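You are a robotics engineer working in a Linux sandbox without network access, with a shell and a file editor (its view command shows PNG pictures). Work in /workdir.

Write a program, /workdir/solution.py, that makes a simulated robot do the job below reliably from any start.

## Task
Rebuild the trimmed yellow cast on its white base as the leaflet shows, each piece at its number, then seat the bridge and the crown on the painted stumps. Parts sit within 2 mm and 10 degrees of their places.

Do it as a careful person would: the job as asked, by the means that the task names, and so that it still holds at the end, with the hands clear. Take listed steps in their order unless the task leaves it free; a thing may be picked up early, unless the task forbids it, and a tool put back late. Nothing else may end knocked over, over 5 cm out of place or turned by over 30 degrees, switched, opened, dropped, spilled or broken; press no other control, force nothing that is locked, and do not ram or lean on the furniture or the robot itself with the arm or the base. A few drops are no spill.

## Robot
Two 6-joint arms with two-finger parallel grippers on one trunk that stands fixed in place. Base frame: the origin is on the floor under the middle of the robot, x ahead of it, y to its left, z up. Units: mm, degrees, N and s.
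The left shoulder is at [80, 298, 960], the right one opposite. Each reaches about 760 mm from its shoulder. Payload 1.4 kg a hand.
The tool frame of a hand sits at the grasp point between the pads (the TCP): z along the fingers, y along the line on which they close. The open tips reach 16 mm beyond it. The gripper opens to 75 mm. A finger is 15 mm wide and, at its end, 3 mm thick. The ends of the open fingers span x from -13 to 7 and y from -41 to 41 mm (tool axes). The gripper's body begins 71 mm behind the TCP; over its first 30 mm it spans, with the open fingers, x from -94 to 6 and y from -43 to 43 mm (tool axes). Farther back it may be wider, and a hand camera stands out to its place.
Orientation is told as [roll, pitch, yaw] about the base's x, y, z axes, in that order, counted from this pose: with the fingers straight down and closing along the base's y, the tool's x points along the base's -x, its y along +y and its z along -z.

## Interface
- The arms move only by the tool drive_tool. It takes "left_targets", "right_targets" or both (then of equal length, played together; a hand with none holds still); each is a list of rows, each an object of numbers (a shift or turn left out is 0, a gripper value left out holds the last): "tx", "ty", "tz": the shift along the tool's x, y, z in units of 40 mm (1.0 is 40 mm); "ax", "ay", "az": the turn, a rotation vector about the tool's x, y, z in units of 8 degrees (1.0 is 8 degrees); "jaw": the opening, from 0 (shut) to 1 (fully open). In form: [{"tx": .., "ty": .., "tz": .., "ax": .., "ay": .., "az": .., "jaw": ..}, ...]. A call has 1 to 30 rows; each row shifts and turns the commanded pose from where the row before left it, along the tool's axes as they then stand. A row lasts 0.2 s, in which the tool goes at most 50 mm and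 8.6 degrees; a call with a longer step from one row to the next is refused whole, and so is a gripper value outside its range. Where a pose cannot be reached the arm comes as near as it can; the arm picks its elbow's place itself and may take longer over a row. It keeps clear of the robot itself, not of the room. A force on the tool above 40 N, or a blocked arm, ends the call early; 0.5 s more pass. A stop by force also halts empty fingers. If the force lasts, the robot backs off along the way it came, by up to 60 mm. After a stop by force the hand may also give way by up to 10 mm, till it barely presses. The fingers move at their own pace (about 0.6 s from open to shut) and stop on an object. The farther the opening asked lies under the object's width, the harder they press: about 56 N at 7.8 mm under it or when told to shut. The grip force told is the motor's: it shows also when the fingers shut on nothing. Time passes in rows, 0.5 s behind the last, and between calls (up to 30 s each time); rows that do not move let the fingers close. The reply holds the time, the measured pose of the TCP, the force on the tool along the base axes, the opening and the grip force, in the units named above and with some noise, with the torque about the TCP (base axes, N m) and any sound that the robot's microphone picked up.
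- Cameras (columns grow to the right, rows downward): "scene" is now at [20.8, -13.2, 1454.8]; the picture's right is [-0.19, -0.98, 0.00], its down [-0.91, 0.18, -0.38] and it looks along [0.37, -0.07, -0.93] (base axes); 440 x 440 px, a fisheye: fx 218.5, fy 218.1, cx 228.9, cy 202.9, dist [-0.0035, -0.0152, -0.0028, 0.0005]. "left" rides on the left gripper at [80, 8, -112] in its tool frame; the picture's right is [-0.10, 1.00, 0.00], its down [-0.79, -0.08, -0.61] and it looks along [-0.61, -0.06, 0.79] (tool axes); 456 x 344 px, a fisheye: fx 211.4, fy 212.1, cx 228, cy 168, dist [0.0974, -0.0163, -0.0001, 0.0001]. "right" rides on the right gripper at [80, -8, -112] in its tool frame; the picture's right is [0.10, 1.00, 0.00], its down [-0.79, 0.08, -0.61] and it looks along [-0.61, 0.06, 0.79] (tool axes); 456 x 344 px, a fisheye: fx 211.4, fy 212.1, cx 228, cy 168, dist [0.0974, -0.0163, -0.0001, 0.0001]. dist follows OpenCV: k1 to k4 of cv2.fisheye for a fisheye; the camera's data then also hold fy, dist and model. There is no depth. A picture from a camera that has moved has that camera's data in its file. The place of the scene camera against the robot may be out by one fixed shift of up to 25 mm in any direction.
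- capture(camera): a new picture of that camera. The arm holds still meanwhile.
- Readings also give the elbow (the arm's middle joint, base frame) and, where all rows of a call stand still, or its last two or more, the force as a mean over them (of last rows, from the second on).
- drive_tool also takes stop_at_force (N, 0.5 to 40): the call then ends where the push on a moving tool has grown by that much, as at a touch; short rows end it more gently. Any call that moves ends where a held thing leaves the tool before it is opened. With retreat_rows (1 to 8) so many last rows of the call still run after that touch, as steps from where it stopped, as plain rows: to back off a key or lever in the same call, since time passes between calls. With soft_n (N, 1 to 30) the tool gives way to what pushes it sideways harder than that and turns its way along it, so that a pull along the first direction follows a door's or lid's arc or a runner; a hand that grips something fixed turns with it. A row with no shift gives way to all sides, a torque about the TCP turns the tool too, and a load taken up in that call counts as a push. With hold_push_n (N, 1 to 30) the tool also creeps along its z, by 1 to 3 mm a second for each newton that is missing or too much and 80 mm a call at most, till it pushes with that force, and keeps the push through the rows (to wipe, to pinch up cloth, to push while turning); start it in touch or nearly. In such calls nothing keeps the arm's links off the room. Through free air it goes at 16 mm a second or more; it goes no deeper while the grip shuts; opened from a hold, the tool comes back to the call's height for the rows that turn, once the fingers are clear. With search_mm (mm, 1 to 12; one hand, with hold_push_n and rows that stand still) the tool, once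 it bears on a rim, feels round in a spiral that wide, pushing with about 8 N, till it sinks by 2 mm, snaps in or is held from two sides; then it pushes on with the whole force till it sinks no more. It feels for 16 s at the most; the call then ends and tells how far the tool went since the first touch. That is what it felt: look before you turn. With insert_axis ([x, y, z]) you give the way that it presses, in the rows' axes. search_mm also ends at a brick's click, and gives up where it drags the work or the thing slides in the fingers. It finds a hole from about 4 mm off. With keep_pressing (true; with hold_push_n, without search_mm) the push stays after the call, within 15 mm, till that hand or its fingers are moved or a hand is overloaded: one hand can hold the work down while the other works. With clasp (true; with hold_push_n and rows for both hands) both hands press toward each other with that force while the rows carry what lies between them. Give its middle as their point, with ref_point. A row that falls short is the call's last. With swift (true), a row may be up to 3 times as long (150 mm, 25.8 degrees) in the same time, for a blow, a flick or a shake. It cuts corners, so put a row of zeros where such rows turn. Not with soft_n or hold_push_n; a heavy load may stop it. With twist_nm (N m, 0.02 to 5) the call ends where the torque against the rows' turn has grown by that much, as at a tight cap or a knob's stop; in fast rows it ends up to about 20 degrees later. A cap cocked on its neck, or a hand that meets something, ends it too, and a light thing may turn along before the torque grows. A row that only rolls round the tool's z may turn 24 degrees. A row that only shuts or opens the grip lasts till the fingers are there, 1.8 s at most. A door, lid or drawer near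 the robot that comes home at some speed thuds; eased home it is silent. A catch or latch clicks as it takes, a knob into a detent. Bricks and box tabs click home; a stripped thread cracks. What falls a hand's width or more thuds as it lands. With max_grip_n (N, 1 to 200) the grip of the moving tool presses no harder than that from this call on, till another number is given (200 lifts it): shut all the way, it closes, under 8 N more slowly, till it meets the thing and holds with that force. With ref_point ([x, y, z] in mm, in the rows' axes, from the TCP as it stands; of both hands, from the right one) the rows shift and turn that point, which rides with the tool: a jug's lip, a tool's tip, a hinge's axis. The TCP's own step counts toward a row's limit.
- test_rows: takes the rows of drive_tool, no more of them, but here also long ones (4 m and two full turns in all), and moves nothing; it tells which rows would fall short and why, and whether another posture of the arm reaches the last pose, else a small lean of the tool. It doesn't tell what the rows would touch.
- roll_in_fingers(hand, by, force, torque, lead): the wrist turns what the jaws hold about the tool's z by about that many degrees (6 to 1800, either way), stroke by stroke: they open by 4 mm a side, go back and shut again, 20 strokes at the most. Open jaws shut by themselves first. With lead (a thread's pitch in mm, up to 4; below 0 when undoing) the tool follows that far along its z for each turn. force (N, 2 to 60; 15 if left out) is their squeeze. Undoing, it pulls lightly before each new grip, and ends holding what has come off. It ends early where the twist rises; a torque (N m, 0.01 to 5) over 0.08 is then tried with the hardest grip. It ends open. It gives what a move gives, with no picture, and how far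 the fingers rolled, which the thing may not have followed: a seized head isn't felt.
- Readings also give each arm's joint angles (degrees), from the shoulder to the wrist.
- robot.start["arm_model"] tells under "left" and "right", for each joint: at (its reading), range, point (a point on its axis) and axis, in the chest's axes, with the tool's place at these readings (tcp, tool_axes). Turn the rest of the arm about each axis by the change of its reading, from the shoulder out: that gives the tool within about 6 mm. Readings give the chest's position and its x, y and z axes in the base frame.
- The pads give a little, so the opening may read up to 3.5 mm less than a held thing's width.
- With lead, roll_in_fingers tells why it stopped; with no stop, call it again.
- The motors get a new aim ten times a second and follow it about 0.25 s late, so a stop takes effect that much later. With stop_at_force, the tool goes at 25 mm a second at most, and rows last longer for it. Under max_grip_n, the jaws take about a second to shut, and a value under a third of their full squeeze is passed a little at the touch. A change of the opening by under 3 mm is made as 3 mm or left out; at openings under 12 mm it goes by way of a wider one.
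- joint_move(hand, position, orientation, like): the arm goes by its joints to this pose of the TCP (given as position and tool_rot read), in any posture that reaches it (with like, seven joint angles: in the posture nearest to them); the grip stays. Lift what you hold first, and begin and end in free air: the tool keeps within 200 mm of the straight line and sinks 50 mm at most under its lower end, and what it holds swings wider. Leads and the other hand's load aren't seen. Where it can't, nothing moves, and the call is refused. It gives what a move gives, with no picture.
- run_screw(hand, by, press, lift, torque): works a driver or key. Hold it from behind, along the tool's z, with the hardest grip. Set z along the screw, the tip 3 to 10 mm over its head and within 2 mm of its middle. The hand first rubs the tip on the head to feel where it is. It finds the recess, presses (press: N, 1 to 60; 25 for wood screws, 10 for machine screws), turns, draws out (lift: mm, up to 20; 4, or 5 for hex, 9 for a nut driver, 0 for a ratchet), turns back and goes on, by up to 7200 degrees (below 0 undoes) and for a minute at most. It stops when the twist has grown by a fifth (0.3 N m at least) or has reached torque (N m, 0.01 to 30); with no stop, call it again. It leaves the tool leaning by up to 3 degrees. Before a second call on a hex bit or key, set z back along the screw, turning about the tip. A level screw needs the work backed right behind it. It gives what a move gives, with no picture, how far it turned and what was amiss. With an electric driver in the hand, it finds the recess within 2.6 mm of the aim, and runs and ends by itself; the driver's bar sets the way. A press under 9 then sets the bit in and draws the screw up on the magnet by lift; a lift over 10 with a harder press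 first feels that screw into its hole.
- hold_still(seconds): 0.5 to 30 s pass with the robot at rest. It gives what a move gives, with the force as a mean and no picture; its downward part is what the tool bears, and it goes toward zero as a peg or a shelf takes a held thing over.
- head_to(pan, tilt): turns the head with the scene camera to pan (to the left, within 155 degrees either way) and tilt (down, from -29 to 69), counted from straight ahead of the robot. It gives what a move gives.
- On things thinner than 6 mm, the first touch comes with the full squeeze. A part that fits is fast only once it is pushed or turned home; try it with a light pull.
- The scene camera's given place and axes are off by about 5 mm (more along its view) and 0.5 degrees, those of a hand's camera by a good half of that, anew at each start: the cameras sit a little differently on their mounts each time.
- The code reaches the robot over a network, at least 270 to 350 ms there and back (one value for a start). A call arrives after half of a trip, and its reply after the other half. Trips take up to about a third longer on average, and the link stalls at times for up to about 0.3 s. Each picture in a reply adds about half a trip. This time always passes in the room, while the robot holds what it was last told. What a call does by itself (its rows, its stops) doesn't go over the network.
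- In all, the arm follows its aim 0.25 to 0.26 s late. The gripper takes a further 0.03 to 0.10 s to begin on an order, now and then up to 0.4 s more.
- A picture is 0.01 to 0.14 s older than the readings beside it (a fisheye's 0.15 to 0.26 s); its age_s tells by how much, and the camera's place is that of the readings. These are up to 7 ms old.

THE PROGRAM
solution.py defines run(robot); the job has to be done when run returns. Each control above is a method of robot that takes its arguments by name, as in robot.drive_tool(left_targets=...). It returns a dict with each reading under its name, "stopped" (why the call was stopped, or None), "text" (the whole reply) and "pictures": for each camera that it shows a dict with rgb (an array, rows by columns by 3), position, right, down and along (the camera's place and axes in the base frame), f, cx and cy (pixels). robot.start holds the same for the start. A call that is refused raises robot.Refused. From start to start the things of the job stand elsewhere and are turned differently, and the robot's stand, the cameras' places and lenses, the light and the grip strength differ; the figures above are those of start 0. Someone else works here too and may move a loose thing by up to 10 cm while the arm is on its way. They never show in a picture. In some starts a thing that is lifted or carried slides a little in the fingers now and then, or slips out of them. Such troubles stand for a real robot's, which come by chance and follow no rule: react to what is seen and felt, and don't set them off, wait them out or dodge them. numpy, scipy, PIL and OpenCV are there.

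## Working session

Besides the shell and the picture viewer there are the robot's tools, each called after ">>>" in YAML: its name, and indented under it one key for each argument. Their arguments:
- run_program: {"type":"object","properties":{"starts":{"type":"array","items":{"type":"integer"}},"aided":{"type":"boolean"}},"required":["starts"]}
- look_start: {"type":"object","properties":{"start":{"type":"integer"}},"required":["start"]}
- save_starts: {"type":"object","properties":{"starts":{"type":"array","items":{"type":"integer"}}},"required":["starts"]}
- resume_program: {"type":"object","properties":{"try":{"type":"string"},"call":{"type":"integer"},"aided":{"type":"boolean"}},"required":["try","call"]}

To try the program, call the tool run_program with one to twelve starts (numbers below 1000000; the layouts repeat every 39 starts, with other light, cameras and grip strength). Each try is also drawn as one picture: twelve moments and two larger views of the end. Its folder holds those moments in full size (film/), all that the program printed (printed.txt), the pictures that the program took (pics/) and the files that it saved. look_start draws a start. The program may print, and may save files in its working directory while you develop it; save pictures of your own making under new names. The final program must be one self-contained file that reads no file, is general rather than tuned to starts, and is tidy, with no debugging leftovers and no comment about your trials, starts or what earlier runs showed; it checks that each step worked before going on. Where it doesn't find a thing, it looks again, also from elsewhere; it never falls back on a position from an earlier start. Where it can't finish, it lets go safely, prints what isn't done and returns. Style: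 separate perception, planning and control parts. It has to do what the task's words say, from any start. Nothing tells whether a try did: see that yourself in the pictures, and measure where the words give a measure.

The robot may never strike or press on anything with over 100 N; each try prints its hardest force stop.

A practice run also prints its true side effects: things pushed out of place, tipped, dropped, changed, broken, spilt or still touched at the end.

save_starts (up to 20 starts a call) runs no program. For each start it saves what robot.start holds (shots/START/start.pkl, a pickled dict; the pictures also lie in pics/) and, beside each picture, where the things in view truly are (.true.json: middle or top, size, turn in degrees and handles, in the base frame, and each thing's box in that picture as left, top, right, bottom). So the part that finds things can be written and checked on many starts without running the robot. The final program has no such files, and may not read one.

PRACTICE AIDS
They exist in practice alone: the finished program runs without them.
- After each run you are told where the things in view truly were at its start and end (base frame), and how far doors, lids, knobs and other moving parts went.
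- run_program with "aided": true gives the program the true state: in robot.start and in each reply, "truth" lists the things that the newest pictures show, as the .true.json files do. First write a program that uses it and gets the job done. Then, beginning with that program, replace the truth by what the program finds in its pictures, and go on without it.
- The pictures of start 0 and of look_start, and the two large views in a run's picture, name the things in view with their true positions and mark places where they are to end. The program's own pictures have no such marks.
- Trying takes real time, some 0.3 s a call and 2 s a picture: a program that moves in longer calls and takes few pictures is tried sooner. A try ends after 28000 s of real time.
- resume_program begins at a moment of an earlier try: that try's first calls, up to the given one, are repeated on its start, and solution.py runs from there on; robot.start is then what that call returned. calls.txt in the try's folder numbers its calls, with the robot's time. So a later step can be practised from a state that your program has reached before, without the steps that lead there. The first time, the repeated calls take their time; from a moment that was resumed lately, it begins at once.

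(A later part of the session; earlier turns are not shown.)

```bash
cd /workdir; cat src/45_survey.py src/47_following.py src/50_room.py
```

```text
# ======================================================================================
# Perception: the survey of the bench, and telling which part lies how.
# ======================================================================================

CELL = 3.0
GRID = level_grid((490, 0), (390, 540), CELL, BENCH)
CLUTTER = 58.0


def cell_of(points):
    index = np.round((points[..., :2] - GRID[0, 0, :2]) / CELL).astype(int)
    return np.clip(index[..., 0], 0, GRID.shape[0] - 1), np.clip(index[..., 1], 0, GRID.shape[1] - 1)


def disc(radius):
    size = 2 * int(round(radius)) + 1
    return cv2.getStructuringElement(cv2.MORPH_ELLIPSE, (size, size))


def white_gains(picture, base):
    """The gains that make the top of the base neutral."""
    points = apply(base, level_grid((0, 0), 28, 2, 0))
    colours = picture.sample(picture.project(points)).reshape(-1, 3)
    colours = colours[(colours.min(1) > 45) & (colours.max(1) < 250)]
    return np.median(colours / colours[:, 1:2], 0) / np.exp([0.01, 0, -0.02]) if len(colours) > 100 else np.ones(3)


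class Survey:
    """Gathers what pictures tell of each cell of the bench: how low it is free, and its colour."""

    LEVELS = np.array([0, 8, RACK_TOP, 24, 34, 46])
    RANGE = 340.0
    # Where parts are sought: their material, and the height of their middle on the bench or in a rack.
    LAYERS = (("yellow", 6.0), ("yellow", 17.0), ("porcelain", 4.5), ("porcelain", 26.0))

    def __init__(self):
        self.free = np.zeros((len(self.LEVELS),) + GRID.shape[:2], np.uint8)
        self.wood, self.seen = np.zeros((2,) + GRID.shape[:2], np.uint8)
        self.cleared = np.full(GRID.shape[:2], CLUTTER)
        self.ayes, self.noes = np.zeros((2, len(self.LAYERS)) + GRID.shape[:2], np.uint8)

    def add(self, picture):
        def at(height, mask):
            points = GRID + [0, 0, height]
            near = np.linalg.norm(points - picture.camera[:3, 3], axis=2) < self.RANGE
            pixels = picture.project(points[near])
            whole = np.round(pixels[picture.covers(pixels)]).astype(int)
            near[near] = picture.covers(pixels)
            values = np.zeros(near.shape + mask.shape[2:], np.uint8)
            values[near] = mask[whole[:, 1], whole[:, 0]]
            return values

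        masks = {name: np.uint8(picture.map_of(name) > 0.45) for name in ("bench", "wood", "yellow", "porcelain")}
        green = picture.rgb[..., 1]
        masks["bench"] &= green > max(50, 0.55 * np.percentile(np.r_[0, green[masks["bench"] > 0]], 80))
        bench, ground = cv2.erode(masks["bench"], disc(1)), cv2.erode(masks["bench"] | masks["wood"], disc(1))
        self.free += np.maximum.accumulate([at(level, ground if level >= RACK_TOP else bench) for level in self.LEVELS])
        self.wood += at(RACK_TOP, masks["wood"])
        self.seen += at(0, np.uint8(green > 30))
        masks["porcelain"] &= picture.rgb.min(2) > 40
        for layer, (material, height) in enumerate(self.LAYERS):
            mask = ndimage.grey_opening(masks[material], 2)
            votes = at(height, np.dstack([cv2.dilate(mask, disc(1)), ground & (1 - cv2.dilate(mask, disc(3)))]))
            self.ayes[layer] += votes[..., 0]
            self.noes[layer] += votes[..., 1]

    def forget(self, middle, radius):
        """Drops what was seen near a point."""
        near = np.linalg.norm(GRID[..., :2] - middle[:2], axis=2) < radius
        for counts in (self.free, self.wood, self.seen, self.ayes, self.noes):
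            counts[..., near] = 0
        self.cleared[near] = CLUTTER

    def bench(self):
        """The cells where the bench is bare."""
        bare = cv2.morphologyEx(np.uint8(self.free[0] >= np.maximum(2, 0.3 * self.seen)), cv2.MORPH_OPEN, disc(1))
        labels, count = ndimage.label(bare)
        return (np.bincount(labels.ravel()) > 150)[labels] & (bare > 0)

    def racks(self):
        """The cells of the wooden racks, with what stands on them."""
        wood = cv2.morphologyEx(np.uint8((self.wood >= 2) & (self.free[0] <= self.wood // 3)), cv2.MORPH_OPEN, disc(2))
        labels, count = ndimage.label(cv2.morphologyEx(wood, cv2.MORPH_CLOSE, disc(7)) & np.uint8(self.free[0] <= 2 + self.wood // 3))
        return ndimage.binary_fill_holes((np.bincount(labels.ravel()) > 150)[labels] & (labels > 0))

    def extent(self):
        """The cells within the outline of the bench, as far as it was seen."""
        cells = np.zeros(GRID.shape[:2], np.uint8)
        if self.bench().any():
            cv2.fillConvexPoly(cells, cv2.convexHull(np.argwhere(self.bench())[:, ::-1].astype(np.int32)), 1)
        return cv2.dilate(cells, disc(1)) > 0

    def heights(self):
        """An upper bound of how high things stand in each cell; nothing stands beside the bench."""
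        heights = np.r_[self.LEVELS, CLUTTER][(self.free < 2).sum(0)]
        heights[self.racks()] = RACK_TOP
        return np.where(cv2.erode(np.uint8(self.extent()), disc(4)) | ~self.bench().any(), heights, 0)

    def spots(self, material):
        """The places that show a material from several sides, the clearest first."""
        layers = [k for k, layer in enumerate(self.LAYERS) if layer[0] == material]
        ayes, noes = self.ayes[layers].astype(np.float32), self.noes[layers].astype(np.float32)
        scores = ndimage.gaussian_filter((ayes - noes) / (ayes + noes + 1.5), (0, 0.8, 0.8)) * self.extent()
        if material == "porcelain":
            around = np.float32(disc(8)) - np.pad(disc(5), 3)
            scores[0] *= cv2.filter2D(np.float32(self.bench() | self.racks()), -1, around / around.sum()) > 0.7
            scores[1] *= cv2.erode(np.uint8(self.racks()), disc(2))
        score, spots = scores.max(0), []
        while score.max() > 0.25 and len(spots) < 20:
            cell = np.unravel_index(score.argmax(), score.shape)
            spots.append(GRID[cell] + [0, 0, self.LAYERS[layers[scores[(slice(None), *cell)].argmax()]][1]])
            score[np.linalg.norm(GRID - GRID[cell], axis=2) < 16] = 0
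        return spots

    def rack_heading(self, point):
        """The heading of the rack under a point, whose y runs along it toward that point, or None."""
        labels = ndimage.label(self.racks())[0]
        cells = GRID[(labels == labels[cell_of(point)]) & (labels > 0)]
        if len(cells) * CELL ** 2 < 0.4 * np.prod(RACK_SIZE):
            return None
        middle, size, angle = cv2.minAreaRect(np.float32(cells[:, :2]))
        angle += 90 * (size[0] > size[1])
        return angle + 180 * (turn("z", angle)[:2, 1] @ (point[:2] - middle) < 0)


def colour_map(picture, material):
    """How far each pixel looks like a part of that material, its painted stump included."""
    colours = ("yellow", "red", "green", "blue") if material == "yellow" else (material,)
    return np.max([picture.map_of(colour) for colour in colours], 0)


class Patch:
    """What a view shows of a material around a point, squared to the line of sight, to match outlines with."""

    STEP, HALF = 0.7, 36

    def __init__(self, view, material, point, reach):
        self.eye, self.point, self.margin = view.camera[:3, 3], point, int(reach / self.STEP)
        self.distance, along = np.linalg.norm(point - self.eye), unit(point - self.eye)
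        across = unit(np.cross(along, view.camera[:3, 1]))
        self.axes = np.array([across, np.cross(along, across), along])
        cells = np.arange(-self.HALF - self.margin, self.HALF + self.margin + 1) * self.STEP
        points = point + np.dstack(np.meshgrid(cells, cells)) @ self.axes[:2]
        pixels = view.picture.pixels(apply(inverse(view.camera), points))
        depth, known, _ = (a.reshape(pixels.shape[:2]) for a in view.meets(view.others, pixels.reshape(-1, 2)))
        telling = view.picture.covers(pixels) & (depth > self.distance - 8) & (known != material)
        telling &= view.gloom(view.picture.sample(pixels)) < 0.5
        colour = view.picture.sample(pixels, colour_map(view.picture, material))
        self.gains = np.float32(np.clip(4 * (colour - 0.35), -1, 1) * telling)
        self.penalty = 0.15 * ((np.mgrid[-self.margin:self.margin + 1, -self.margin:self.margin + 1] * self.STEP) ** 2).sum(0)

    def match(self, lumps):
        """The area (square mm) that convex lumps explain where they fit best, and the shift to there."""
        middle, mask = middle_of(np.vstack(lumps)), np.zeros((2 * self.HALF + 1,) * 2, np.uint8)
        aside = (self.point - middle) @ self.axes[:2].T @ self.axes[:2]
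        for points in lumps:
            local = (points + aside - self.eye) @ self.axes.T
            cells = local[:, :2] / local[:, 2:] * self.distance / self.STEP + self.HALF
            cv2.fillConvexPoly(mask, cv2.convexHull(np.int32(16 * cells)), 1, shift=4)
        scores = cv2.matchTemplate(self.gains, np.float32(mask), cv2.TM_CCORR) * self.STEP ** 2 - self.penalty
        row, column = np.unravel_index(scores.argmax(), scores.shape)
        move = (np.array([column, row]) - self.margin) * self.STEP @ self.axes[:2]
        return scores[row, column], aside + move * ((middle - self.eye) @ self.axes[2]) / self.distance


def number_contrast(view, pose, side):
    """How much darker than its face the number's place shows on the outer (-1) or inner (1) face, or None."""
    normal = side * pose[:3, 1]
    if normal @ unit(view.camera[:3, 3] - pose[:3, 3]) < 0.4:
        return None
    points = apply(inverse(view.camera) @ pose @ shift(0, 7 * side, 5) @ turn("x", 90), level_grid((0, 0), (1.8, 2.7), 0.3, 0))
    red = view.picture.sample(view.picture.pixels(points))[..., 0]
    return 1 - np.percentile(red, 12) / max(np.percentile(red, 88), 1)


def agreement(part, fit, views):
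    """How well a fitted part explains the views: by its edges, its area, its stump's colour and its number."""
    overlaps, stump, numbers = [], [], []
    for view, pose in zip(views, fit.poses):
        corners = view.picture.pixels(apply(inverse(view.camera) @ pose, part.hull))
        grid = np.moveaxis(np.mgrid[tuple(slice(int(low) - 8, int(high) + 9) for low, high in zip(corners.min(0), corners.max(0)))], 0, -1)
        _, material, index = (a.reshape(grid.shape[:2]) for a in view.meets([(part.shape, pose)] + view.others, grid.reshape(-1, 2)))
        drawn = (index >= 0) & view.picture.covers(grid)
        near = (cv2.dilate(np.uint8(drawn), disc(8)) > 0) & (drawn | (material != part.material)) & view.picture.covers(grid)
        seen = near & (view.picture.sample(grid, colour_map(view.picture, part.material)) > 0.35)
        drawn &= seen | (view.gloom(view.picture.sample(grid)) < 0.5)
        overlaps.append((drawn & seen).sum() / ((drawn | seen).sum() + 1))
        if part.material == "yellow":
            for colour in ("red", "green", "blue"):
                painted, due = seen & (view.picture.sample(grid, view.picture.map_of(colour)) > 0.4), drawn & (material == colour)
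                stump.append([(painted & due).sum(), (painted | due).sum()])
            contrasts = [(side, number_contrast(view, pose, side)) for side in (-1, 1)]
            numbers += [-side * np.clip(contrast - 0.2, -0.15, 0.15) for side, contrast in contrasts if contrast is not None]
    matched, due = np.sum(stump + [[10, 10]], 0)
    return np.mean(overlaps) + 0.5 * fit.support + 0.3 * (matched / due - 1) + np.sum(numbers) / max(1, len(numbers))


@dataclass
class Find:
    """A part as it was found, in a rack or not, with the height of the surface that bears it, if one does."""
    part: Part
    pose: np.ndarray
    racked: bool = False
    floor: float = BENCH
    score: float = 0.0

    @property
    def middle(self):
        return apply(self.pose, self.part.middle)

    def lumps(self):
        """The convex lumps of it that can show."""
        return [apply(self.pose, points) for points in self.part.shape.parts if not self.racked or points[:, 2].min() > -1]

    def seen_in(self, view):
        """That view, with the rack as one more body that hides things."""
        return replace(view, others=view.others + [(self.part.rack, self.pose)] * self.racked)

    def moved_to(self, pose, score=0.0):
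        """The find at a fitted pose, put back on what bears it."""
        if self.racked or (self.floor is not None and lean(self.pose) < 1):
            pose = shift(*pose[:2, 3], self.pose[2, 3]) @ turn("z", heading(pose))
        elif self.floor is not None:
            rest = max(self.part.rests, key=lambda rest: rest[2, :3] @ pose[2, :3])
            if self.part in PIECES and rest[2, :3] @ pose[2, :3] > np.cos(np.radians(10)):
                pose = turned_to(pose, turn("z", heading(pose @ inverse(rest))) @ rest, self.part.middle)
            pose = shift(0, 0, self.floor - apply(pose, self.part.hull)[:, 2].min()) @ pose
        return Find(self.part, pose, self.racked, self.floor, score)

    def raised(self, rise):
        return Find(self.part, shift(0, 0, rise) @ self.pose, self.racked, self.floor + rise, self.score)


def level_shift(views, point, moves, damping):
    """The level shift of a point that agrees best with those that the views show across their lines of sight."""
    sights = [unit(point - view.camera[:3, 3]) for view in views]
    rows = np.vstack([(np.eye(3) - np.outer(sight, sight))[:, :2] for sight in sights])
    return np.r_[np.linalg.solve(rows.T @ rows + damping * np.eye(2), rows.T @ np.concatenate(moves)), 0]


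def refit(guess, views, patches, across, up, tilt, yaw):
    """Fits a find anew, from where its outline matches the views' colours; it may be off by those spreads."""
    moves = np.array([patch.match(guess.lumps())[1] for patch in patches])
    step = level_shift(views, guess.middle, moves, (up ** 2 + 0.5) / across ** 2)
    start = guess.moved_to(shift(*step) @ guess.pose)
    sights = unit([start.middle - view.camera[:3, 3] for view in views])
    rest = moves - step - ((moves - step) * sights).sum(1, keepdims=True) * sights
    views = [start.seen_in(view) for view in views]
    prior = information((across, across, up), (tilt, tilt, yaw))
    fit = fit_shape(guess.part.shape, start.pose, prior, views, (4, 3, 2), guess.pose, rest)
    discord = np.mean([np.sum((pose - fit.pose)[:3, 3] ** 2) for pose in fit.poses])
    return guess.moved_to(fit.pose, agreement(guess.part, fit, views) - 0.003 * discord), fit


def identify(parts, views, point, racked, floor, yaws):
    """Which of the parts, all of one material, lies at a point and how: the likely finds, the best first."""
    patches = [Patch(view, parts[0].material, point, 13) for view in views]
    guesses = []
    for part in parts:
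        for rest in [shift(0, 0, part.racked - RACK_TOP - part.foot) @ part.upright] if racked else part.rests:
            finds = [Find(part, shift(*point[:2], floor) @ turn("z", yaw) @ rest, racked, floor) for yaw in yaws]
            area = np.array([sum(patch.match(find.lumps())[0] for patch in patches) for find in finds])
            best = (area >= np.maximum(np.roll(area, 1), np.roll(area, -1))) | (len(yaws) < 8)
            guesses += [(area[k], finds[k]) for k in np.flatnonzero(best & (area > 15 * len(views)))]
    guesses = sorted(guesses, key=lambda item: -item[0])[:8 + 2 * len(parts)]
    tilt, yaw = (2, 4) if parts[0] in PIECES else (8, 1)
    finds = [refit(guess, views, patches, 7, 1.0, tilt if lean(guess.pose) > 1 else 0.4, yaw if len(yaws) < 8 else 15)[0]
             for _, guess in guesses]
    return sorted(finds, key=lambda find: -find.score)


def lies_otherwise(find, view):
    """Whether a view is explained much better by another way of lying than the find's."""
    rivals = [] if find.racked else identify([find.part], [view], find.middle, False, find.floor, range(0, 360, 15))
    return any(rival.score > find.score + 0.08 and abs(rival.pose[2, :3] @ find.pose[2, :3]) < 0.7 for rival in rivals)


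# ======================================================================================
# Perception: following a part into the fingers and onto its seat.
# ======================================================================================

def in_frame(view, frame, more=()):
    """A view in another frame, with more bodies that may hide things."""
    bodies = [(shape, inverse(frame) @ pose) for shape, pose in list(view.others) + list(more)]
    return replace(view, camera=inverse(frame) @ view.camera, others=bodies)


def track_held(view, part, held, down):
    """Fits a held part in a view in the tool's frame. Returns the fit, its score, and whether the part has slid.

    One view hardly tells how far off a part is, so it is taken to slide mostly downward.
    """
    steady = fit_shape(part.shape, held, information((0.4, 0.4, 0.4), (1.0, 0.6, 2.0)), [view], (3, 2))
    scores, fits = [agreement(part, steady, [view])], [steady]
    down = unit(down * [1, 0, 1])
    prior = information(1.0, (2, 3, 3))
    prior[:3, :3] = np.linalg.inv(np.diag([1.0, 0.3, 1.0]) + 9 * np.outer(down, down))
    for drop, angle in itertools.product((0, 3, 7), (0,) if steady.support > 0.45 else (0, -14, 14, -28, 28)):
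        guess = shift(*PAD_MIDDLE + drop * down) @ turn("y", angle) @ shift(*-PAD_MIDDLE) @ held
        fits.append(fit_shape(part.shape, guess, prior, [view], (5, 3, 2)))
        scores.append(agreement(part, fits[-1], [view]) - 0.1 - 0.005 * abs(angle))
    best = int(np.argmax(scores))
    note(kind='held',steady=(steady.support,scores[0],change_between(held,steady.pose)),free=(max(scores[1:]),change_between(held,fits[1+np.argmax(scores[1:])].pose)),slid=best>0) #DEV
    return fits[best], scores[best], best > 0


def fit_seated(views, base, part, seated):
    """Fits a part where it should sit. Returns its pose in the frame of its seat, and how well that agrees."""
    others, local = [other for other in seated if other is not part], []
    for view in views:
        fit = follow_base(in_frame(view, np.eye(4), [(part.shape, base @ part.seat)]), base, others, 3.5)
        if fit.support > 0.5:
            local.append(in_frame(view, fit.pose @ part.seat, [(cast_shape(tuple(others)), fit.pose)]))
            local[-1].steadiness = information(0.04, 0.1)
    if not local:
        raise BaseMoved("the base is not where it was")
    prior = information((0.02, 0.02, 2.0), (0.3, 2.0 if part is BRIDGE else 0.3, 0.3))
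    fits = [fit_shape(part.shape, shift(0, 0, height), prior, local, (4, 3, 2)) for height in np.linspace(0, part.entry, 4)]
    scores = [agreement(part, fit, local) - 0.004 * fit.pose[2, 3] for fit in fits]
    return fits[np.argmax(scores)].pose, max(scores)


# ======================================================================================
# Planning: what stands in the way.
# ======================================================================================

def box_surface(low, high, spacing):
    """Points all over the faces of a box."""
    axes = [np.linspace(a, b, max(2, int(np.ceil((b - a) / spacing)) + 1)) for a, b in zip(low, high)]
    points = np.array(list(itertools.product(*axes)))
    return points[(np.isclose(points, low) | np.isclose(points, high)).any(1)]


HAND_BODY = np.vstack([box_surface((-94, -45, -88), (6, 45, -71), 18), box_surface((-94, -60, -130), (6, 60, -101), 30),
                       box_surface((-84, -40, -270), (-4, 40, -160), 45),
                       box_surface((62, -24, -132), (100, 24, -94), 16), box_surface((20, -12, -150), (50, 12, -125), 30)])
HAND_CORNERS = HAND_BODY[ConvexHull(HAND_BODY).vertices]


def finger_points(opening):
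    """Points on the fingers, close together near the tips."""
    z = np.array([16, 13, 10, 6, 1, -5, -12, -21, -32, -45, -58.0])
    cuts = np.array(FINGER_CUTS)[::-1]
    back, inner, outer = (np.interp(z, cuts[:, 0], cuts[:, k]) for k in (1, 2, 3))
    x = np.linspace(back, FINGER_FRONT + 0.5, 6)
    return np.vstack([np.stack(np.broadcast_arrays(x, side * (opening / 2 + y), z), -1).reshape(-1, 3)
                      for side in (-1, 1) for y in (inner, outer)])


def carried(poses, points):
    """Points of the tool at each of a stack of tool poses."""
    return points @ np.swapaxes(poses[..., :3, :3], -1, -2) + poses[..., None, :3, 3]


class Room:
    """The bench, the leaflet with the wall behind it, the base, the parts, the other clutter and the robot's trunk."""

    def __init__(self):
        self.leaflet, self.leaflet_doubt = None, 40.0
        self.base = None
        self.loose, self.last_seen = {}, {}
        self.seated = []
        self.survey = Survey()
        self.heights = self.wide_heights = np.full(GRID.shape[:2], CLUTTER)
        self.open_bench = np.zeros(GRID.shape[:2], bool)

    def lose(self, part, point):
        """Notes that a part is no longer known to lie anywhere, and where it last was."""
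        self.loose.pop(part, None)
        self.last_seen[part] = point

    def map_heights(self, unknown=()):
        """Takes over the survey's heights, less the known parts; the unknown spots count as tall."""
        heights, racks = self.survey.heights(), self.survey.racks()
        self.open_bench = self.survey.bench()
        for find in self.loose.values():
            outline = cv2.convexHull(np.c_[cell_of(apply(find.pose, find.part.hull))][:, ::-1].astype(np.int32))
            under = cv2.dilate(cv2.fillConvexPoly(np.zeros(heights.shape, np.uint8), outline, 1), disc(2)) > 0
            self.survey.cleared[under] = np.where(racks[under] | find.racked, RACK_TOP, 0)
        heights = np.minimum(heights, self.survey.cleared)
        self.open_bench |= self.survey.cleared == 0
        for spot in unknown:
            under = np.linalg.norm(GRID[..., :2] - spot[:2], axis=2) < 20
            heights[under] = np.maximum(heights[under], 36)
            self.open_bench &= ~under
        heights[self.from_base(GRID) < 3] = 0
        heights[self.from_leaflet(GRID + [0, 0, 10]) + self.leaflet_doubt < 3] = 0
        heights = ndimage.grey_opening(np.float32(heights), 2)
        self.heights, self.wide_heights = cv2.dilate(heights, disc(1)), cv2.dilate(heights, disc(5))

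    def bodies(self, ignore=None):
        """The shapes and poses of the parts, but for one."""
        return ([(find.part.shape, find.pose) for find in self.loose.values() if find.part is not ignore]
                + [(part.shape, self.base @ part.seat) for part in self.seated if part is not ignore])

    def from_leaflet(self, points):
        x, y, z = np.moveaxis(apply(inverse(self.leaflet), points), -1, 0)
        slope = np.radians(LEAFLET_LEAN)
        face = (z - 7.5) * np.sin(slope) - y * np.cos(slope)
        board = np.maximum.reduce([np.abs(x) - LEAFLET_WIDTH / 2, face, -y - 3, z - 7.5 - LEAFLET_LENGTH * np.cos(slope)])
        return np.minimum(board, LEAFLET_DEPTH - 20 - y) - self.leaflet_doubt

    def from_base(self, points):
        x, y, z = np.moveaxis(apply(inverse(self.base), points), -1, 0)
        return np.maximum(np.hypot(x, y) - 52, z)

    @staticmethod
    def from_trunk(points):
        return np.maximum(points[..., 0] - 165, points[..., 2] - 920)

    def distances(self, points, ignore=None, wide=False):
        """About how far each point is from everything but the ignored part."""
        heights = self.wide_heights if wide else self.heights
        distance = np.minimum.reduce([points[..., 2] - BENCH - heights[cell_of(points)],
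                                      self.from_leaflet(points), self.from_base(points), self.from_trunk(points)])
        low = points[..., 2] < BENCH + BASE_HEIGHT + 45
        points, nearest = points[low], distance[low]
        for shape, pose in self.bodies(ignore):
            near = ((points - pose[:3, 3]) ** 2).sum(-1) < 48 ** 2
            if near.any():
                local = apply(inverse(pose), points[near])
                inside = [(local @ planes[:, :3].T + planes[:, 3]).max(1) for planes in shape.planes]
                nearest[near] = np.minimum(nearest[near], np.min(inside, 0))
        distance[low] = nearest
        return distance

    def clearance(self, poses, opening, ignore=None, load=None):
        """For tool poses: the room left to the hand's body, and to its fingers and their load."""
        fingers = finger_points(opening) if load is None else np.vstack([finger_points(opening), load])
        return [self.distances(carried(poses, points), ignore, wide).min(-1) for points, wide in ((HAND_BODY, True), (fingers, False))]
```

```bash
cd /workdir; cat src/55_routes.py src/57_grips.py
```

```text
# ======================================================================================
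# Planning: routes, and places to look from.
# ======================================================================================

def upright_tool(yaw, pitch, roll=0.0):
    """A stack of tool poses at the origin, turned from fingers-down by angles in degrees."""
    yaw, pitch, roll = np.radians(np.broadcast_arrays(yaw, pitch, roll))
    poses = np.tile(np.eye(4), yaw.shape + (1, 1))
    poses[..., :3, :3] = rotations(2, yaw) @ rotations(1, pitch) @ rotations(0, roll) @ FINGERS_DOWN[:3, :3]
    return poses


def viewpoints(calibration, room, target, distances, aims, opening, slack=20.0):
    """The reachable, clear tool poses that show the target at those distances and aims.

    An aim is the angle from the tool's z toward the fingers, as seen from the camera.
    Returns their joints, and the cameras' places.
    """
    outward = np.degrees(np.arctan2(*(target - calibration.kinematics.root)[1::-1]))
    yaw, pitch, roll, distance, aim = (a.ravel() for a in np.meshgrid(
        outward + np.arange(-110, 111, 20), np.arange(-66, 13, 11), (-22, 0, 22), distances, np.radians(aims)))
    poses = upright_tool(yaw, pitch, roll)
    in_tool = calibration.mount[:3, 3] + distance[:, None] * np.c_[-np.sin(aim), 0 * aim, np.cos(aim)]
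    poses[:, :3, 3] = target - np.einsum("nij,nj->ni", poses[:, :3, :3], in_tool)
    joints = calibration.joints_for(poses)
    keep = (calibration.kinematics.margin(joints) > 5) & (poses[:, 2, 3] > BENCH + 54)
    poses, joints = poses[keep], joints[keep]
    keep = np.minimum(*room.clearance(poses, opening)) > slack
    return joints[keep], (poses[keep] @ calibration.mount)[:, :3, 3]


def posture_toward(calibration, room, target, distances, cost, slack):
    """The posture that shows a target from near by, and from the side that costs least, or None."""
    joints, cameras = viewpoints(calibration, room, target, distances, (5, 14), 0, slack)
    if not len(joints):
        return None
    return joints[np.argmin(cost(unit(cameras - target)) + np.linalg.norm(cameras - target, axis=1) / 250
                            + np.abs(joints[:, 4:] - [90, 0]).sum(1) / 1200)]


def calibration_posture(calibration, room, opening, tried, near):
    """A posture that shows the base: from afar a plain one, from near the one that is most unlike the others."""
    target = room.base[:3, 3]
    for distances in ((115, 150), (150, 190), (190, 240))[0 if near else 1:]:
        joints, cameras = viewpoints(calibration, room, target, distances, (10, 16), opening, 15 if near else 35)
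        steep = unit(cameras - target)[:, 2]
        joints, steep = joints[steep > 0.6], steep[steep > 0.6]
        if len(joints) > 20:
            break
    if not len(joints):
        raise Trouble("an arm cannot look at the base")
    weights = [2, 1, 1, 1.5, 1.5, 1]
    unlike = np.min([np.linalg.norm((joints - other) * weights, axis=1) for other in tried or [0]], 0)
    plain = 100 * steep - np.abs(joints[:, 4:] - [90, 0]).sum(1)
    return joints[np.argmax(unlike if near else np.minimum(unlike, 40) * 3 + plain)]


def route(calibration, room, start, goal, opening, load=None):
    """Waypoints of joints from start to goal that keep clear of the room, or None."""
    ends = calibration.tool(np.array([start, goal]))
    needed = np.minimum(15.0, np.minimum(*room.clearance(ends, opening, load=load)) - 1.5)

    def lowest(poses):
        return carried(poses, finger_points(opening) if load is None else load)[..., 2].min(-1)

    def raised(pose, rise, back):
        away = -room.leaflet[:3, 1] * back + [0, 0, rise]
        for drawn_in in (0, 25, 50, 90):
            joints = calibration.joints_for(shift(*(away - drawn_in * unit((pose[:3, 3] - calibration.kinematics.root) * [1, 1, 0]))) @ pose)
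            if calibration.kinematics.margin(joints) > 0:
                break
        return joints

    def stretch(a, b, straight):
        joints = np.linspace(a, b, int(np.abs(b - a).max() / 2.5) + 2)
        if straight:
            poses = calibration.tool(joints)
            poses[:, :3, 3] = np.linspace(poses[0, :3, 3], poses[-1, :3, 3], len(poses))
            joints = calibration.joints_for(poses)
        return joints[1:]

    lifts = [(0, 0), (22, 0), (45, 0), (80, 20), (130, 60), (60, 80), (190, 120)]
    for first, last in sorted(itertools.product(lifts, lifts), key=lambda pair: np.sum(pair)):
        up, over = raised(ends[0], *first), raised(ends[1], *last)
        for straight in (True, False) if load is not None else (False, True):
            path = np.vstack([stretch(start, up, False), stretch(up, over, straight), stretch(over, goal, False)])
            if calibration.kinematics.margin(path).min() < min(0, calibration.kinematics.margin(np.array([start, goal])).min()) - 1:
                continue
            poses = calibration.tool(path)
            from_ends = np.linalg.norm(poses[:, None, :3, 3] - ends[:, :3, 3], axis=2)
            aside = np.linalg.norm(poses[:, None, :2, 3] - ends[:, :2, 3], axis=2)
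            if (lowest(poses) < np.minimum((lowest(ends) - 2 + 0.3 * aside).min(1), BENCH + 44)).any():
                continue
            if (np.minimum(*room.clearance(poses, opening, load=load)) > np.minimum(needed + 0.15 * from_ends, 20).min(1)).all():
                return path
    return None


# ======================================================================================
# Planning: how to grip a part, and where to put it down for another grip.
# ======================================================================================

PICK_PLAY, RELEASE_PLAY = 14.0, 9.0


@dataclass
class Grips:
    """Ways to hold a part: the tool's poses in the part's frame, the widths held, and how poor each grip is."""
    poses: np.ndarray
    widths: np.ndarray
    costs: np.ndarray

    def __getitem__(self, index):
        return Grips(self.poses[index], self.widths[index], self.costs[index])


def grips_across(part, frame):
    """The grips that close along the y axis of a frame on the part, rated by how the pads bear."""
    step, half, far = 0.5, 90, 1e5
    x, z = np.meshgrid(*[np.arange(-half, half + 1) * step] * 2, indexing="ij")
    faces = []
    for side in (1, -1):
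        eye = apply(frame, (0, side * far, 0))
        distance, _ = part.shape.cast(eye, unit(apply(frame, np.c_[x.ravel(), 0 * x.ravel(), z.ravel()]) - eye))
        faces.append(np.maximum(far - distance, -99).reshape(x.shape).astype(np.float32))
    pad = np.array([(u, v) for v in np.arange(15.5, -4, -1.2) for u in np.arange(5.7, v - 21.7, -1.2)])
    places = np.stack(np.meshgrid(*[np.arange(-10, 10.1, 1.0)] * 2, indexing="ij"), -1)
    found = []
    for angle, flip in itertools.product(np.arange(-180, 180, 7.5), (0, 180)):
        axes = turn("y", angle) @ turn("z", flip) @ FINGERS_DOWN
        points = places[:, :, None] + (pad - PAD_MIDDLE[::2]) @ axes[:3:2, :3:2].T
        cells = np.round(points / step).astype(int) + half
        heights = np.array([face[cells[..., 0], cells[..., 1]] for face in faces])
        tops = heights.max(-1)
        bearing = np.clip(1 - (tops[..., None] - heights) / 0.9, 0, 1) * (heights > -99)
        bearing /= bearing.sum(-1, keepdims=True) + 1e-9
        centres = bearing @ pad
        spreads = (np.einsum("sijp,pa,pb->sijab", bearing, pad, pad, optimize=True) - centres[..., None] * centres[..., None, :]).mean(0)
        apart = (centres[0] - centres[1])[..., None]
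        skew = (apart * np.linalg.solve(spreads + 0.5 * np.eye(2), apart)).sum((-1, -2))
        size = np.maximum(np.linalg.det(spreads), 0) ** 0.25
        quality = (size + ndimage.minimum_filter(size, 3)) / 2 * np.exp(-1.2 * skew)
        passes = (np.max(faces, (1, 2))[:, None, None] - tops).max(0) < PICK_PLAY / 3
        for i, j in np.argwhere((quality > 0.5) & passes):
            tool = frame @ shift(places[i, j, 0], (tops[0, i, j] - tops[1, i, j]) / 2, places[i, j, 1]) @ axes @ shift(*-PAD_MIDDLE)
            u, v = centres[:, i, j].mean(0)
            found.append((tool, tops[:, i, j].sum(), quality[i, j], apply(tool, (u, 0, v))))
    return found


def tip_heights(tools, widths):
    """The height of the lowest point of the open fingers."""
    return carried(tools, PAD_CORNERS)[..., 2].min(-1) - np.abs(tools[..., 2, 1]) * (widths + PICK_PLAY + 6) / 2


def fair_grips(tools, widths, floor):
    """Which tool poses come from above, close about level and keep the fingers over a floor."""
    return (tip_heights(tools, widths) > floor + 0.3) & (tools[:, 2, 2] < -0.55) & (np.abs(tools[:, 2, 1]) < 0.5)


@functools.lru_cache(maxsize=None)
def grips_of(part):
    """The fair grips of a part: across the arch, along it and, on a wide part, over its height."""
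    body = shift(0, 0, 5)
    turns = [turn("z", yaw) for yaw in ((0, 45, 90, 135) if part is CROWN else (0, 90))]
    if part.wide:
        x, y, _ = part.hull[part.hull[:, 0].argmax()] - part.hull[part.hull[:, 0].argmin()]
        turns = [turn("z", yaw) for yaw in (-16, -8, 0, 8, 16, 90 + np.degrees(np.arctan2(y, x)))] + [turn("x", 90)]
    poses, widths, quality, contacts = map(np.array, zip(*(grip for axes in turns for grip in grips_across(part, body @ axes))))
    fair = [fair_grips(pose @ poses, widths, 0.0) for pose in [shift(0, 0, -0.27 * part.entry), shift(0, 0, 0.3 * part.foot)] + part.rests]
    usual = quality[fair[0] & (poses[:, 2, 2] < -0.9) & (np.abs(poses[:, 1, 1]) > 0.9)].max()
    costs = 2.0 * np.maximum(np.log(usual / quality), -0.05) + 0.07 * np.linalg.norm(contacts - body[:3, 3], axis=1)
    costs += 3 * np.abs(poses[:, 0, 1] * poses[:, 1, 1]) * (part is CROWN)
    classes = np.unique(poses[:, :3, :3].round(2).reshape(-1, 9), axis=0, return_inverse=True)[1].ravel()
    keep = np.zeros(len(costs), bool)
    for first, second in itertools.combinations_with_replacement(fair, 2):
        order = np.array([k for k in np.lexsort((costs, classes)) if first[k] and second[k] and costs[k] < 2.5], int)
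        keep[order[np.arange(len(order)) - np.searchsorted(classes[order], classes[order]) < 4]] = True
    return Grips(poses, widths, costs)[keep]


def view_costs(tools):
    """How poorly the camera tells where a part is on the bench: it should not look along it."""
    eyes = unit(carried(tools, camera_mount("left")[None, :3, 3] * [1, 0, 1])[:, 0] - carried(tools, PAD_MIDDLE[None])[:, 0])
    return np.float32(6 * np.maximum(0.55 - eyes[:, 2], 0))


def hover_rise(tools, part, pose):
    """How far over its grips of a lying or standing part the open hand is clear of it."""
    return apply(pose, part.hull)[:, 2].max() + 15 - carried(tools, PAD_CORNERS)[..., 2].min(-1)


def lifted(tools, rise):
    tools = np.array(tools)
    tools[..., 2, 3] += rise
    return tools


def squared(held, grip):
    """A part's pose in the tool's frame as flat pads leave it: off the grip that was meant only along them."""
    pad = shift(*PAD_MIDDLE)
    slip = to_twist(inverse(pad) @ held @ grip @ pad) * [1, 0, 1, 0, 1, 0]
    return pad @ from_twist(slip) @ inverse(grip @ pad)


def poised(part, rest):
    """The pose to let a part go at. A curved piece overhangs its peg inward, and would rock over from a lean outward."""
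    return rest @ turn("x", -2.0 * (part.wide and part in PIECES and lean(rest) < 1))


def landing_beside(part, seated):
    """A place in the frame of a part's seat where it lands flat, clear of the hole and of its neighbours."""
    if part not in PIECES:
        return np.array([0.0, -2.8])
    index, across = PIECES.index(part), np.zeros(3)
    for other, end, way in zip((index - 1, index + 1), ENDS[index], (1, -1)):
        if 0 <= other < len(PIECES) and PIECES[other] in seated:
            across += way * (inverse(part.seat) @ arch_pose(end))[:3, 0]
    return (3.0 * across + [0, -3.0, 0])[:2]


def reach_costs(calibrations, tools, rises, give=0.0):
    """The strain on the arms at tool poses and at some heights over them."""
    costs = np.zeros((len(calibrations),) + tools.shape[:-2])
    for cost, calibration in zip(costs, calibrations):
        for rise in rises:
            joints = calibration.joints_for(lifted(tools, rise))
            margin = calibration.kinematics.margin(joints)
            strain = 0.06 * np.maximum(11 - margin, 0) + 0.02 * np.maximum(45 - joints[..., 2], 0) + np.abs(joints[..., 4] - 90) / 150
            cost[...] = np.maximum(cost, np.where(margin > 3 - 2 * give, strain, np.inf))
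    return costs


def add_crowding(room, part, costs, tools, openings, least, wanted, give=0.0):
    """Adds the cost of the room that the hand lacks to those of the costs that are finite."""
    live = np.flatnonzero(np.isfinite(costs).any(0))
    for opening in np.unique(np.round(openings[live] * 2)):
        some = live[np.round(openings[live] * 2) == opening]
        body, tips = room.clearance(tools[some], opening / 2, part)
        lack = 0.04 * np.maximum(16 - body, 0) + 0.3 * np.maximum(wanted - tips, 0)
        costs[:, some] += np.where((body > 7 - 3 * give) & (tips > least - 0.5 * give), lack, np.inf)


class Planner:
    """Finds the grip that takes a part to its seat, if need be by way of the bench and further grips.

    Costs come as arrays with a row for each arm and a column for each grip.
    """

    STAGE_COST, SEAT_HOVER, GIVE = 3.0, 33.0, 1.4

    def __init__(self, part, room, calibrations, shunned=()):
        self.part, self.room, self.calibrations, self.grips = part, room, calibrations, grips_of(part)
        self.own = np.tile(self.grips.costs, (len(calibrations), 1))
        for arm, grip in shunned:
            self.own[arm] += 0.8 * (np.einsum("nij,ij->n", self.grips.poses[:, :3, :3], grip[:3, :3]) > 2.9)
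        self.finish = self.seat_costs(self.grips)
        self.stages, self.table, self.checked = [], np.zeros((0,) + self.own.shape), []
        self.dimness = None
        self.unused_rests = [part.rests[:1], part.rests[1:]]

    def seat_costs(self, grips, give=0.0):
        """The costs of seating the part; a grip that has been taken already is allowed some give."""
        part, seat = self.part, self.room.base @ self.part.seat
        tools, hover = seat @ grips.poses, self.SEAT_HOVER + part.foot - part.seat[2, 3]
        sight = unit(carried(grips.poses, self.calibrations[0].mount[None, :3, 3] * [1, 0, 1])[:, 0])
        slant, tilt = np.degrees(np.arccos(np.clip([sight[:, 2], -grips.poses[:, 2, 2]], -1, 1)))
        low = carried(tools, PAD_CORNERS)[..., 2].min(-1) - self.room.base[2, 3]
        costs = (reach_costs(self.calibrations, tools, (0, hover), give) + 0.012 * tilt
                 + 0.05 * np.maximum(np.abs(slant - 36) - 18, 0) + 0.2 * np.maximum(3 - low, 0))
        costs[:, (tilt > 55 + 3 * give) | (slant > 76 + 3 * give) | (low < -0.32 * part.entry - give)] = np.inf
        short = lifted(tools, np.maximum(0.3 * part.entry + give, 1 - low))
        add_crowding(self.room, part, costs, short, grips.widths, -0.6, 1.5, give)
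        add_crowding(self.room, part, costs, short, grips.widths + RELEASE_PLAY, 0.5, 1.5, give)
        add_crowding(self.room, part, costs, lifted(tools, hover), grips.widths, 3, 0, give)
        return costs

    def rest_costs(self, grips, pose, floor, thorough=True, give=0.0):
        """The costs of gripping the part, or letting it go, where it rests at a pose."""
        tools = pose @ grips.poses
        costs = np.full((len(self.calibrations), len(tools)), np.inf)
        tips, fair = tip_heights(tools, grips.widths) - floor, fair_grips(tools, grips.widths, floor - give)
        fair[fair] = carried(tools[fair], HAND_CORNERS)[..., 2].min(-1) > BENCH + 7 - 3 * give
        rise = hover_rise(tools[fair], self.part, pose)
        costs[:, fair] = (reach_costs(self.calibrations, tools[fair], (0, rise) if thorough else (rise,), give)
                          + 0.6 * (1 + tools[fair, 2, 2]))
        if thorough:
            openings = grips.widths + PICK_PLAY
            add_crowding(self.room, self.part, costs, lifted(tools, np.maximum(4 - tips, 0)), openings, 0.5, 3, give)
            add_crowding(self.room, self.part, costs, lifted(tools, 30), openings, 3, 0, give)
        return costs

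    def add_stages(self, rests, near):
        """Adds the poses of those rests on clear spots of the bench to the places for a change of grip."""
        room_left = ndimage.distance_transform_edt(self.room.open_bench) * CELL
        for find in self.room.loose.values():
            if find.part is not self.part:
                room_left = np.minimum(room_left, np.linalg.norm(GRID[..., :2] - find.middle[:2], axis=2) - 15)
        reach = np.min([np.linalg.norm((GRID - c.kinematics.root)[..., :2], axis=2) for c in self.calibrations], 0)
        merit = np.minimum(room_left, 60) - 0.15 * np.maximum(reach - 420, 0) - 0.3 * np.maximum(290 - GRID[..., 0], 0)
        merit[room_left < 24] = -np.inf
        for _ in range(9):
            cell = np.unravel_index(merit.argmax(), merit.shape)
            if not np.isfinite(merit[cell]):
                break
            spot = GRID[cell]
            merit[np.linalg.norm(GRID - spot, axis=2) < 55] = -np.inf
            way = np.linalg.norm(spot - near) + np.linalg.norm(spot - self.room.base[:3, 3])
            cost = self.STAGE_COST + way / 1000 + 0.01 * max(50 - room_left[cell], 0)
            self.stages += [(shift(*spot) @ turn("z", yaw) @ rest, cost + 0.04 * rank ** 2)
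                            for rank, rest in enumerate(rests) for yaw in range(0, 360, 20)]
        rows = [np.float32(self.rest_costs(self.grips, pose, BENCH, False)) for pose, _ in self.stages[len(self.table):]]
        self.table = np.array(list(self.table) + rows, np.float32).reshape((-1,) + self.own.shape)
        self.checked += [False] * len(rows)
        self.dimness = np.array([view_costs(pose @ self.grips.poses) for pose, _ in self.stages])[:, None]

    def values(self):
        """What is left to pay from each stage on, and from each grip on."""
        fees, value, onward = np.array([cost for _, cost in self.stages]), self.finish, np.zeros(0)
        for _ in range(4 if self.stages else 0):
            onward = fees + (self.table + self.dimness + np.float32(self.own + value)).min((1, 2))
            value = np.minimum(self.finish, (self.table + np.float32(onward)[:, None, None]).min(0))
        return onward, value

    def solve(self, near, choose):
        """The first step of the cheapest plan; choose gives that step, its cost, and the stage that it leads to."""
        while True:
            for _ in range(40):
                onward, value = self.values()
                step, cost, stage = choose(onward, value)
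                if not np.isfinite(cost) or stage is None or self.checked[stage]:
                    break
                self.table[stage], self.checked[stage] = self.rest_costs(self.grips, self.stages[stage][0], BENCH), True
            if cost < (np.inf if self.stages or not self.unused_rests else self.STAGE_COST + 1):
                return step
            if not self.unused_rests:
                raise Trouble("no grip takes the %s to its seat" % self.part.name)
            self.add_stages(self.unused_rests.pop(0), near)

    def first_grip(self, find):
        """The arm's index and the grip for a part where it was found."""
        floor = self.room.base[2, 3] if find.floor is None else find.floor
        start = self.own + self.rest_costs(self.grips, find.pose, floor) + view_costs(find.pose @ self.grips.poses)

        def choose(onward, value):
            arm, grip = np.unravel_index((start + value).argmin(), start.shape)
            staged = value[arm, grip] < self.finish[arm, grip]
            return (arm, self.grips[grip]), (start + value)[arm, grip], (self.table[:, arm, grip] + onward).argmin() if staged else None

        return self.solve(find.middle, choose)

    def destination(self, arm, held, width, near, must_stage=False):
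        """Where to put down a part that an arm holds, or None if it can go to its seat."""
        grip = Grips(inverse(held)[None], np.array([width]), np.zeros(1))
        direct = np.inf if must_stage else self.seat_costs(grip, self.GIVE)[arm, 0]
        if np.isfinite(direct) and (not self.stages or direct < self.STAGE_COST + 1):
            return None

        def choose(onward, _):
            best = (None, direct, None)
            for stage in np.argsort(onward):
                if onward[stage] >= best[1]:
                    break
                pose = self.stages[stage][0]
                if onward[stage] + self.rest_costs(grip, pose, BENCH, False, self.GIVE)[arm, 0] < best[1]:
                    cost = onward[stage] + self.rest_costs(grip, pose, BENCH, True, self.GIVE)[arm, 0]
                    best = min(best, (pose, cost, stage), key=lambda item: item[1])
            return best

        return self.solve(near, choose)
```

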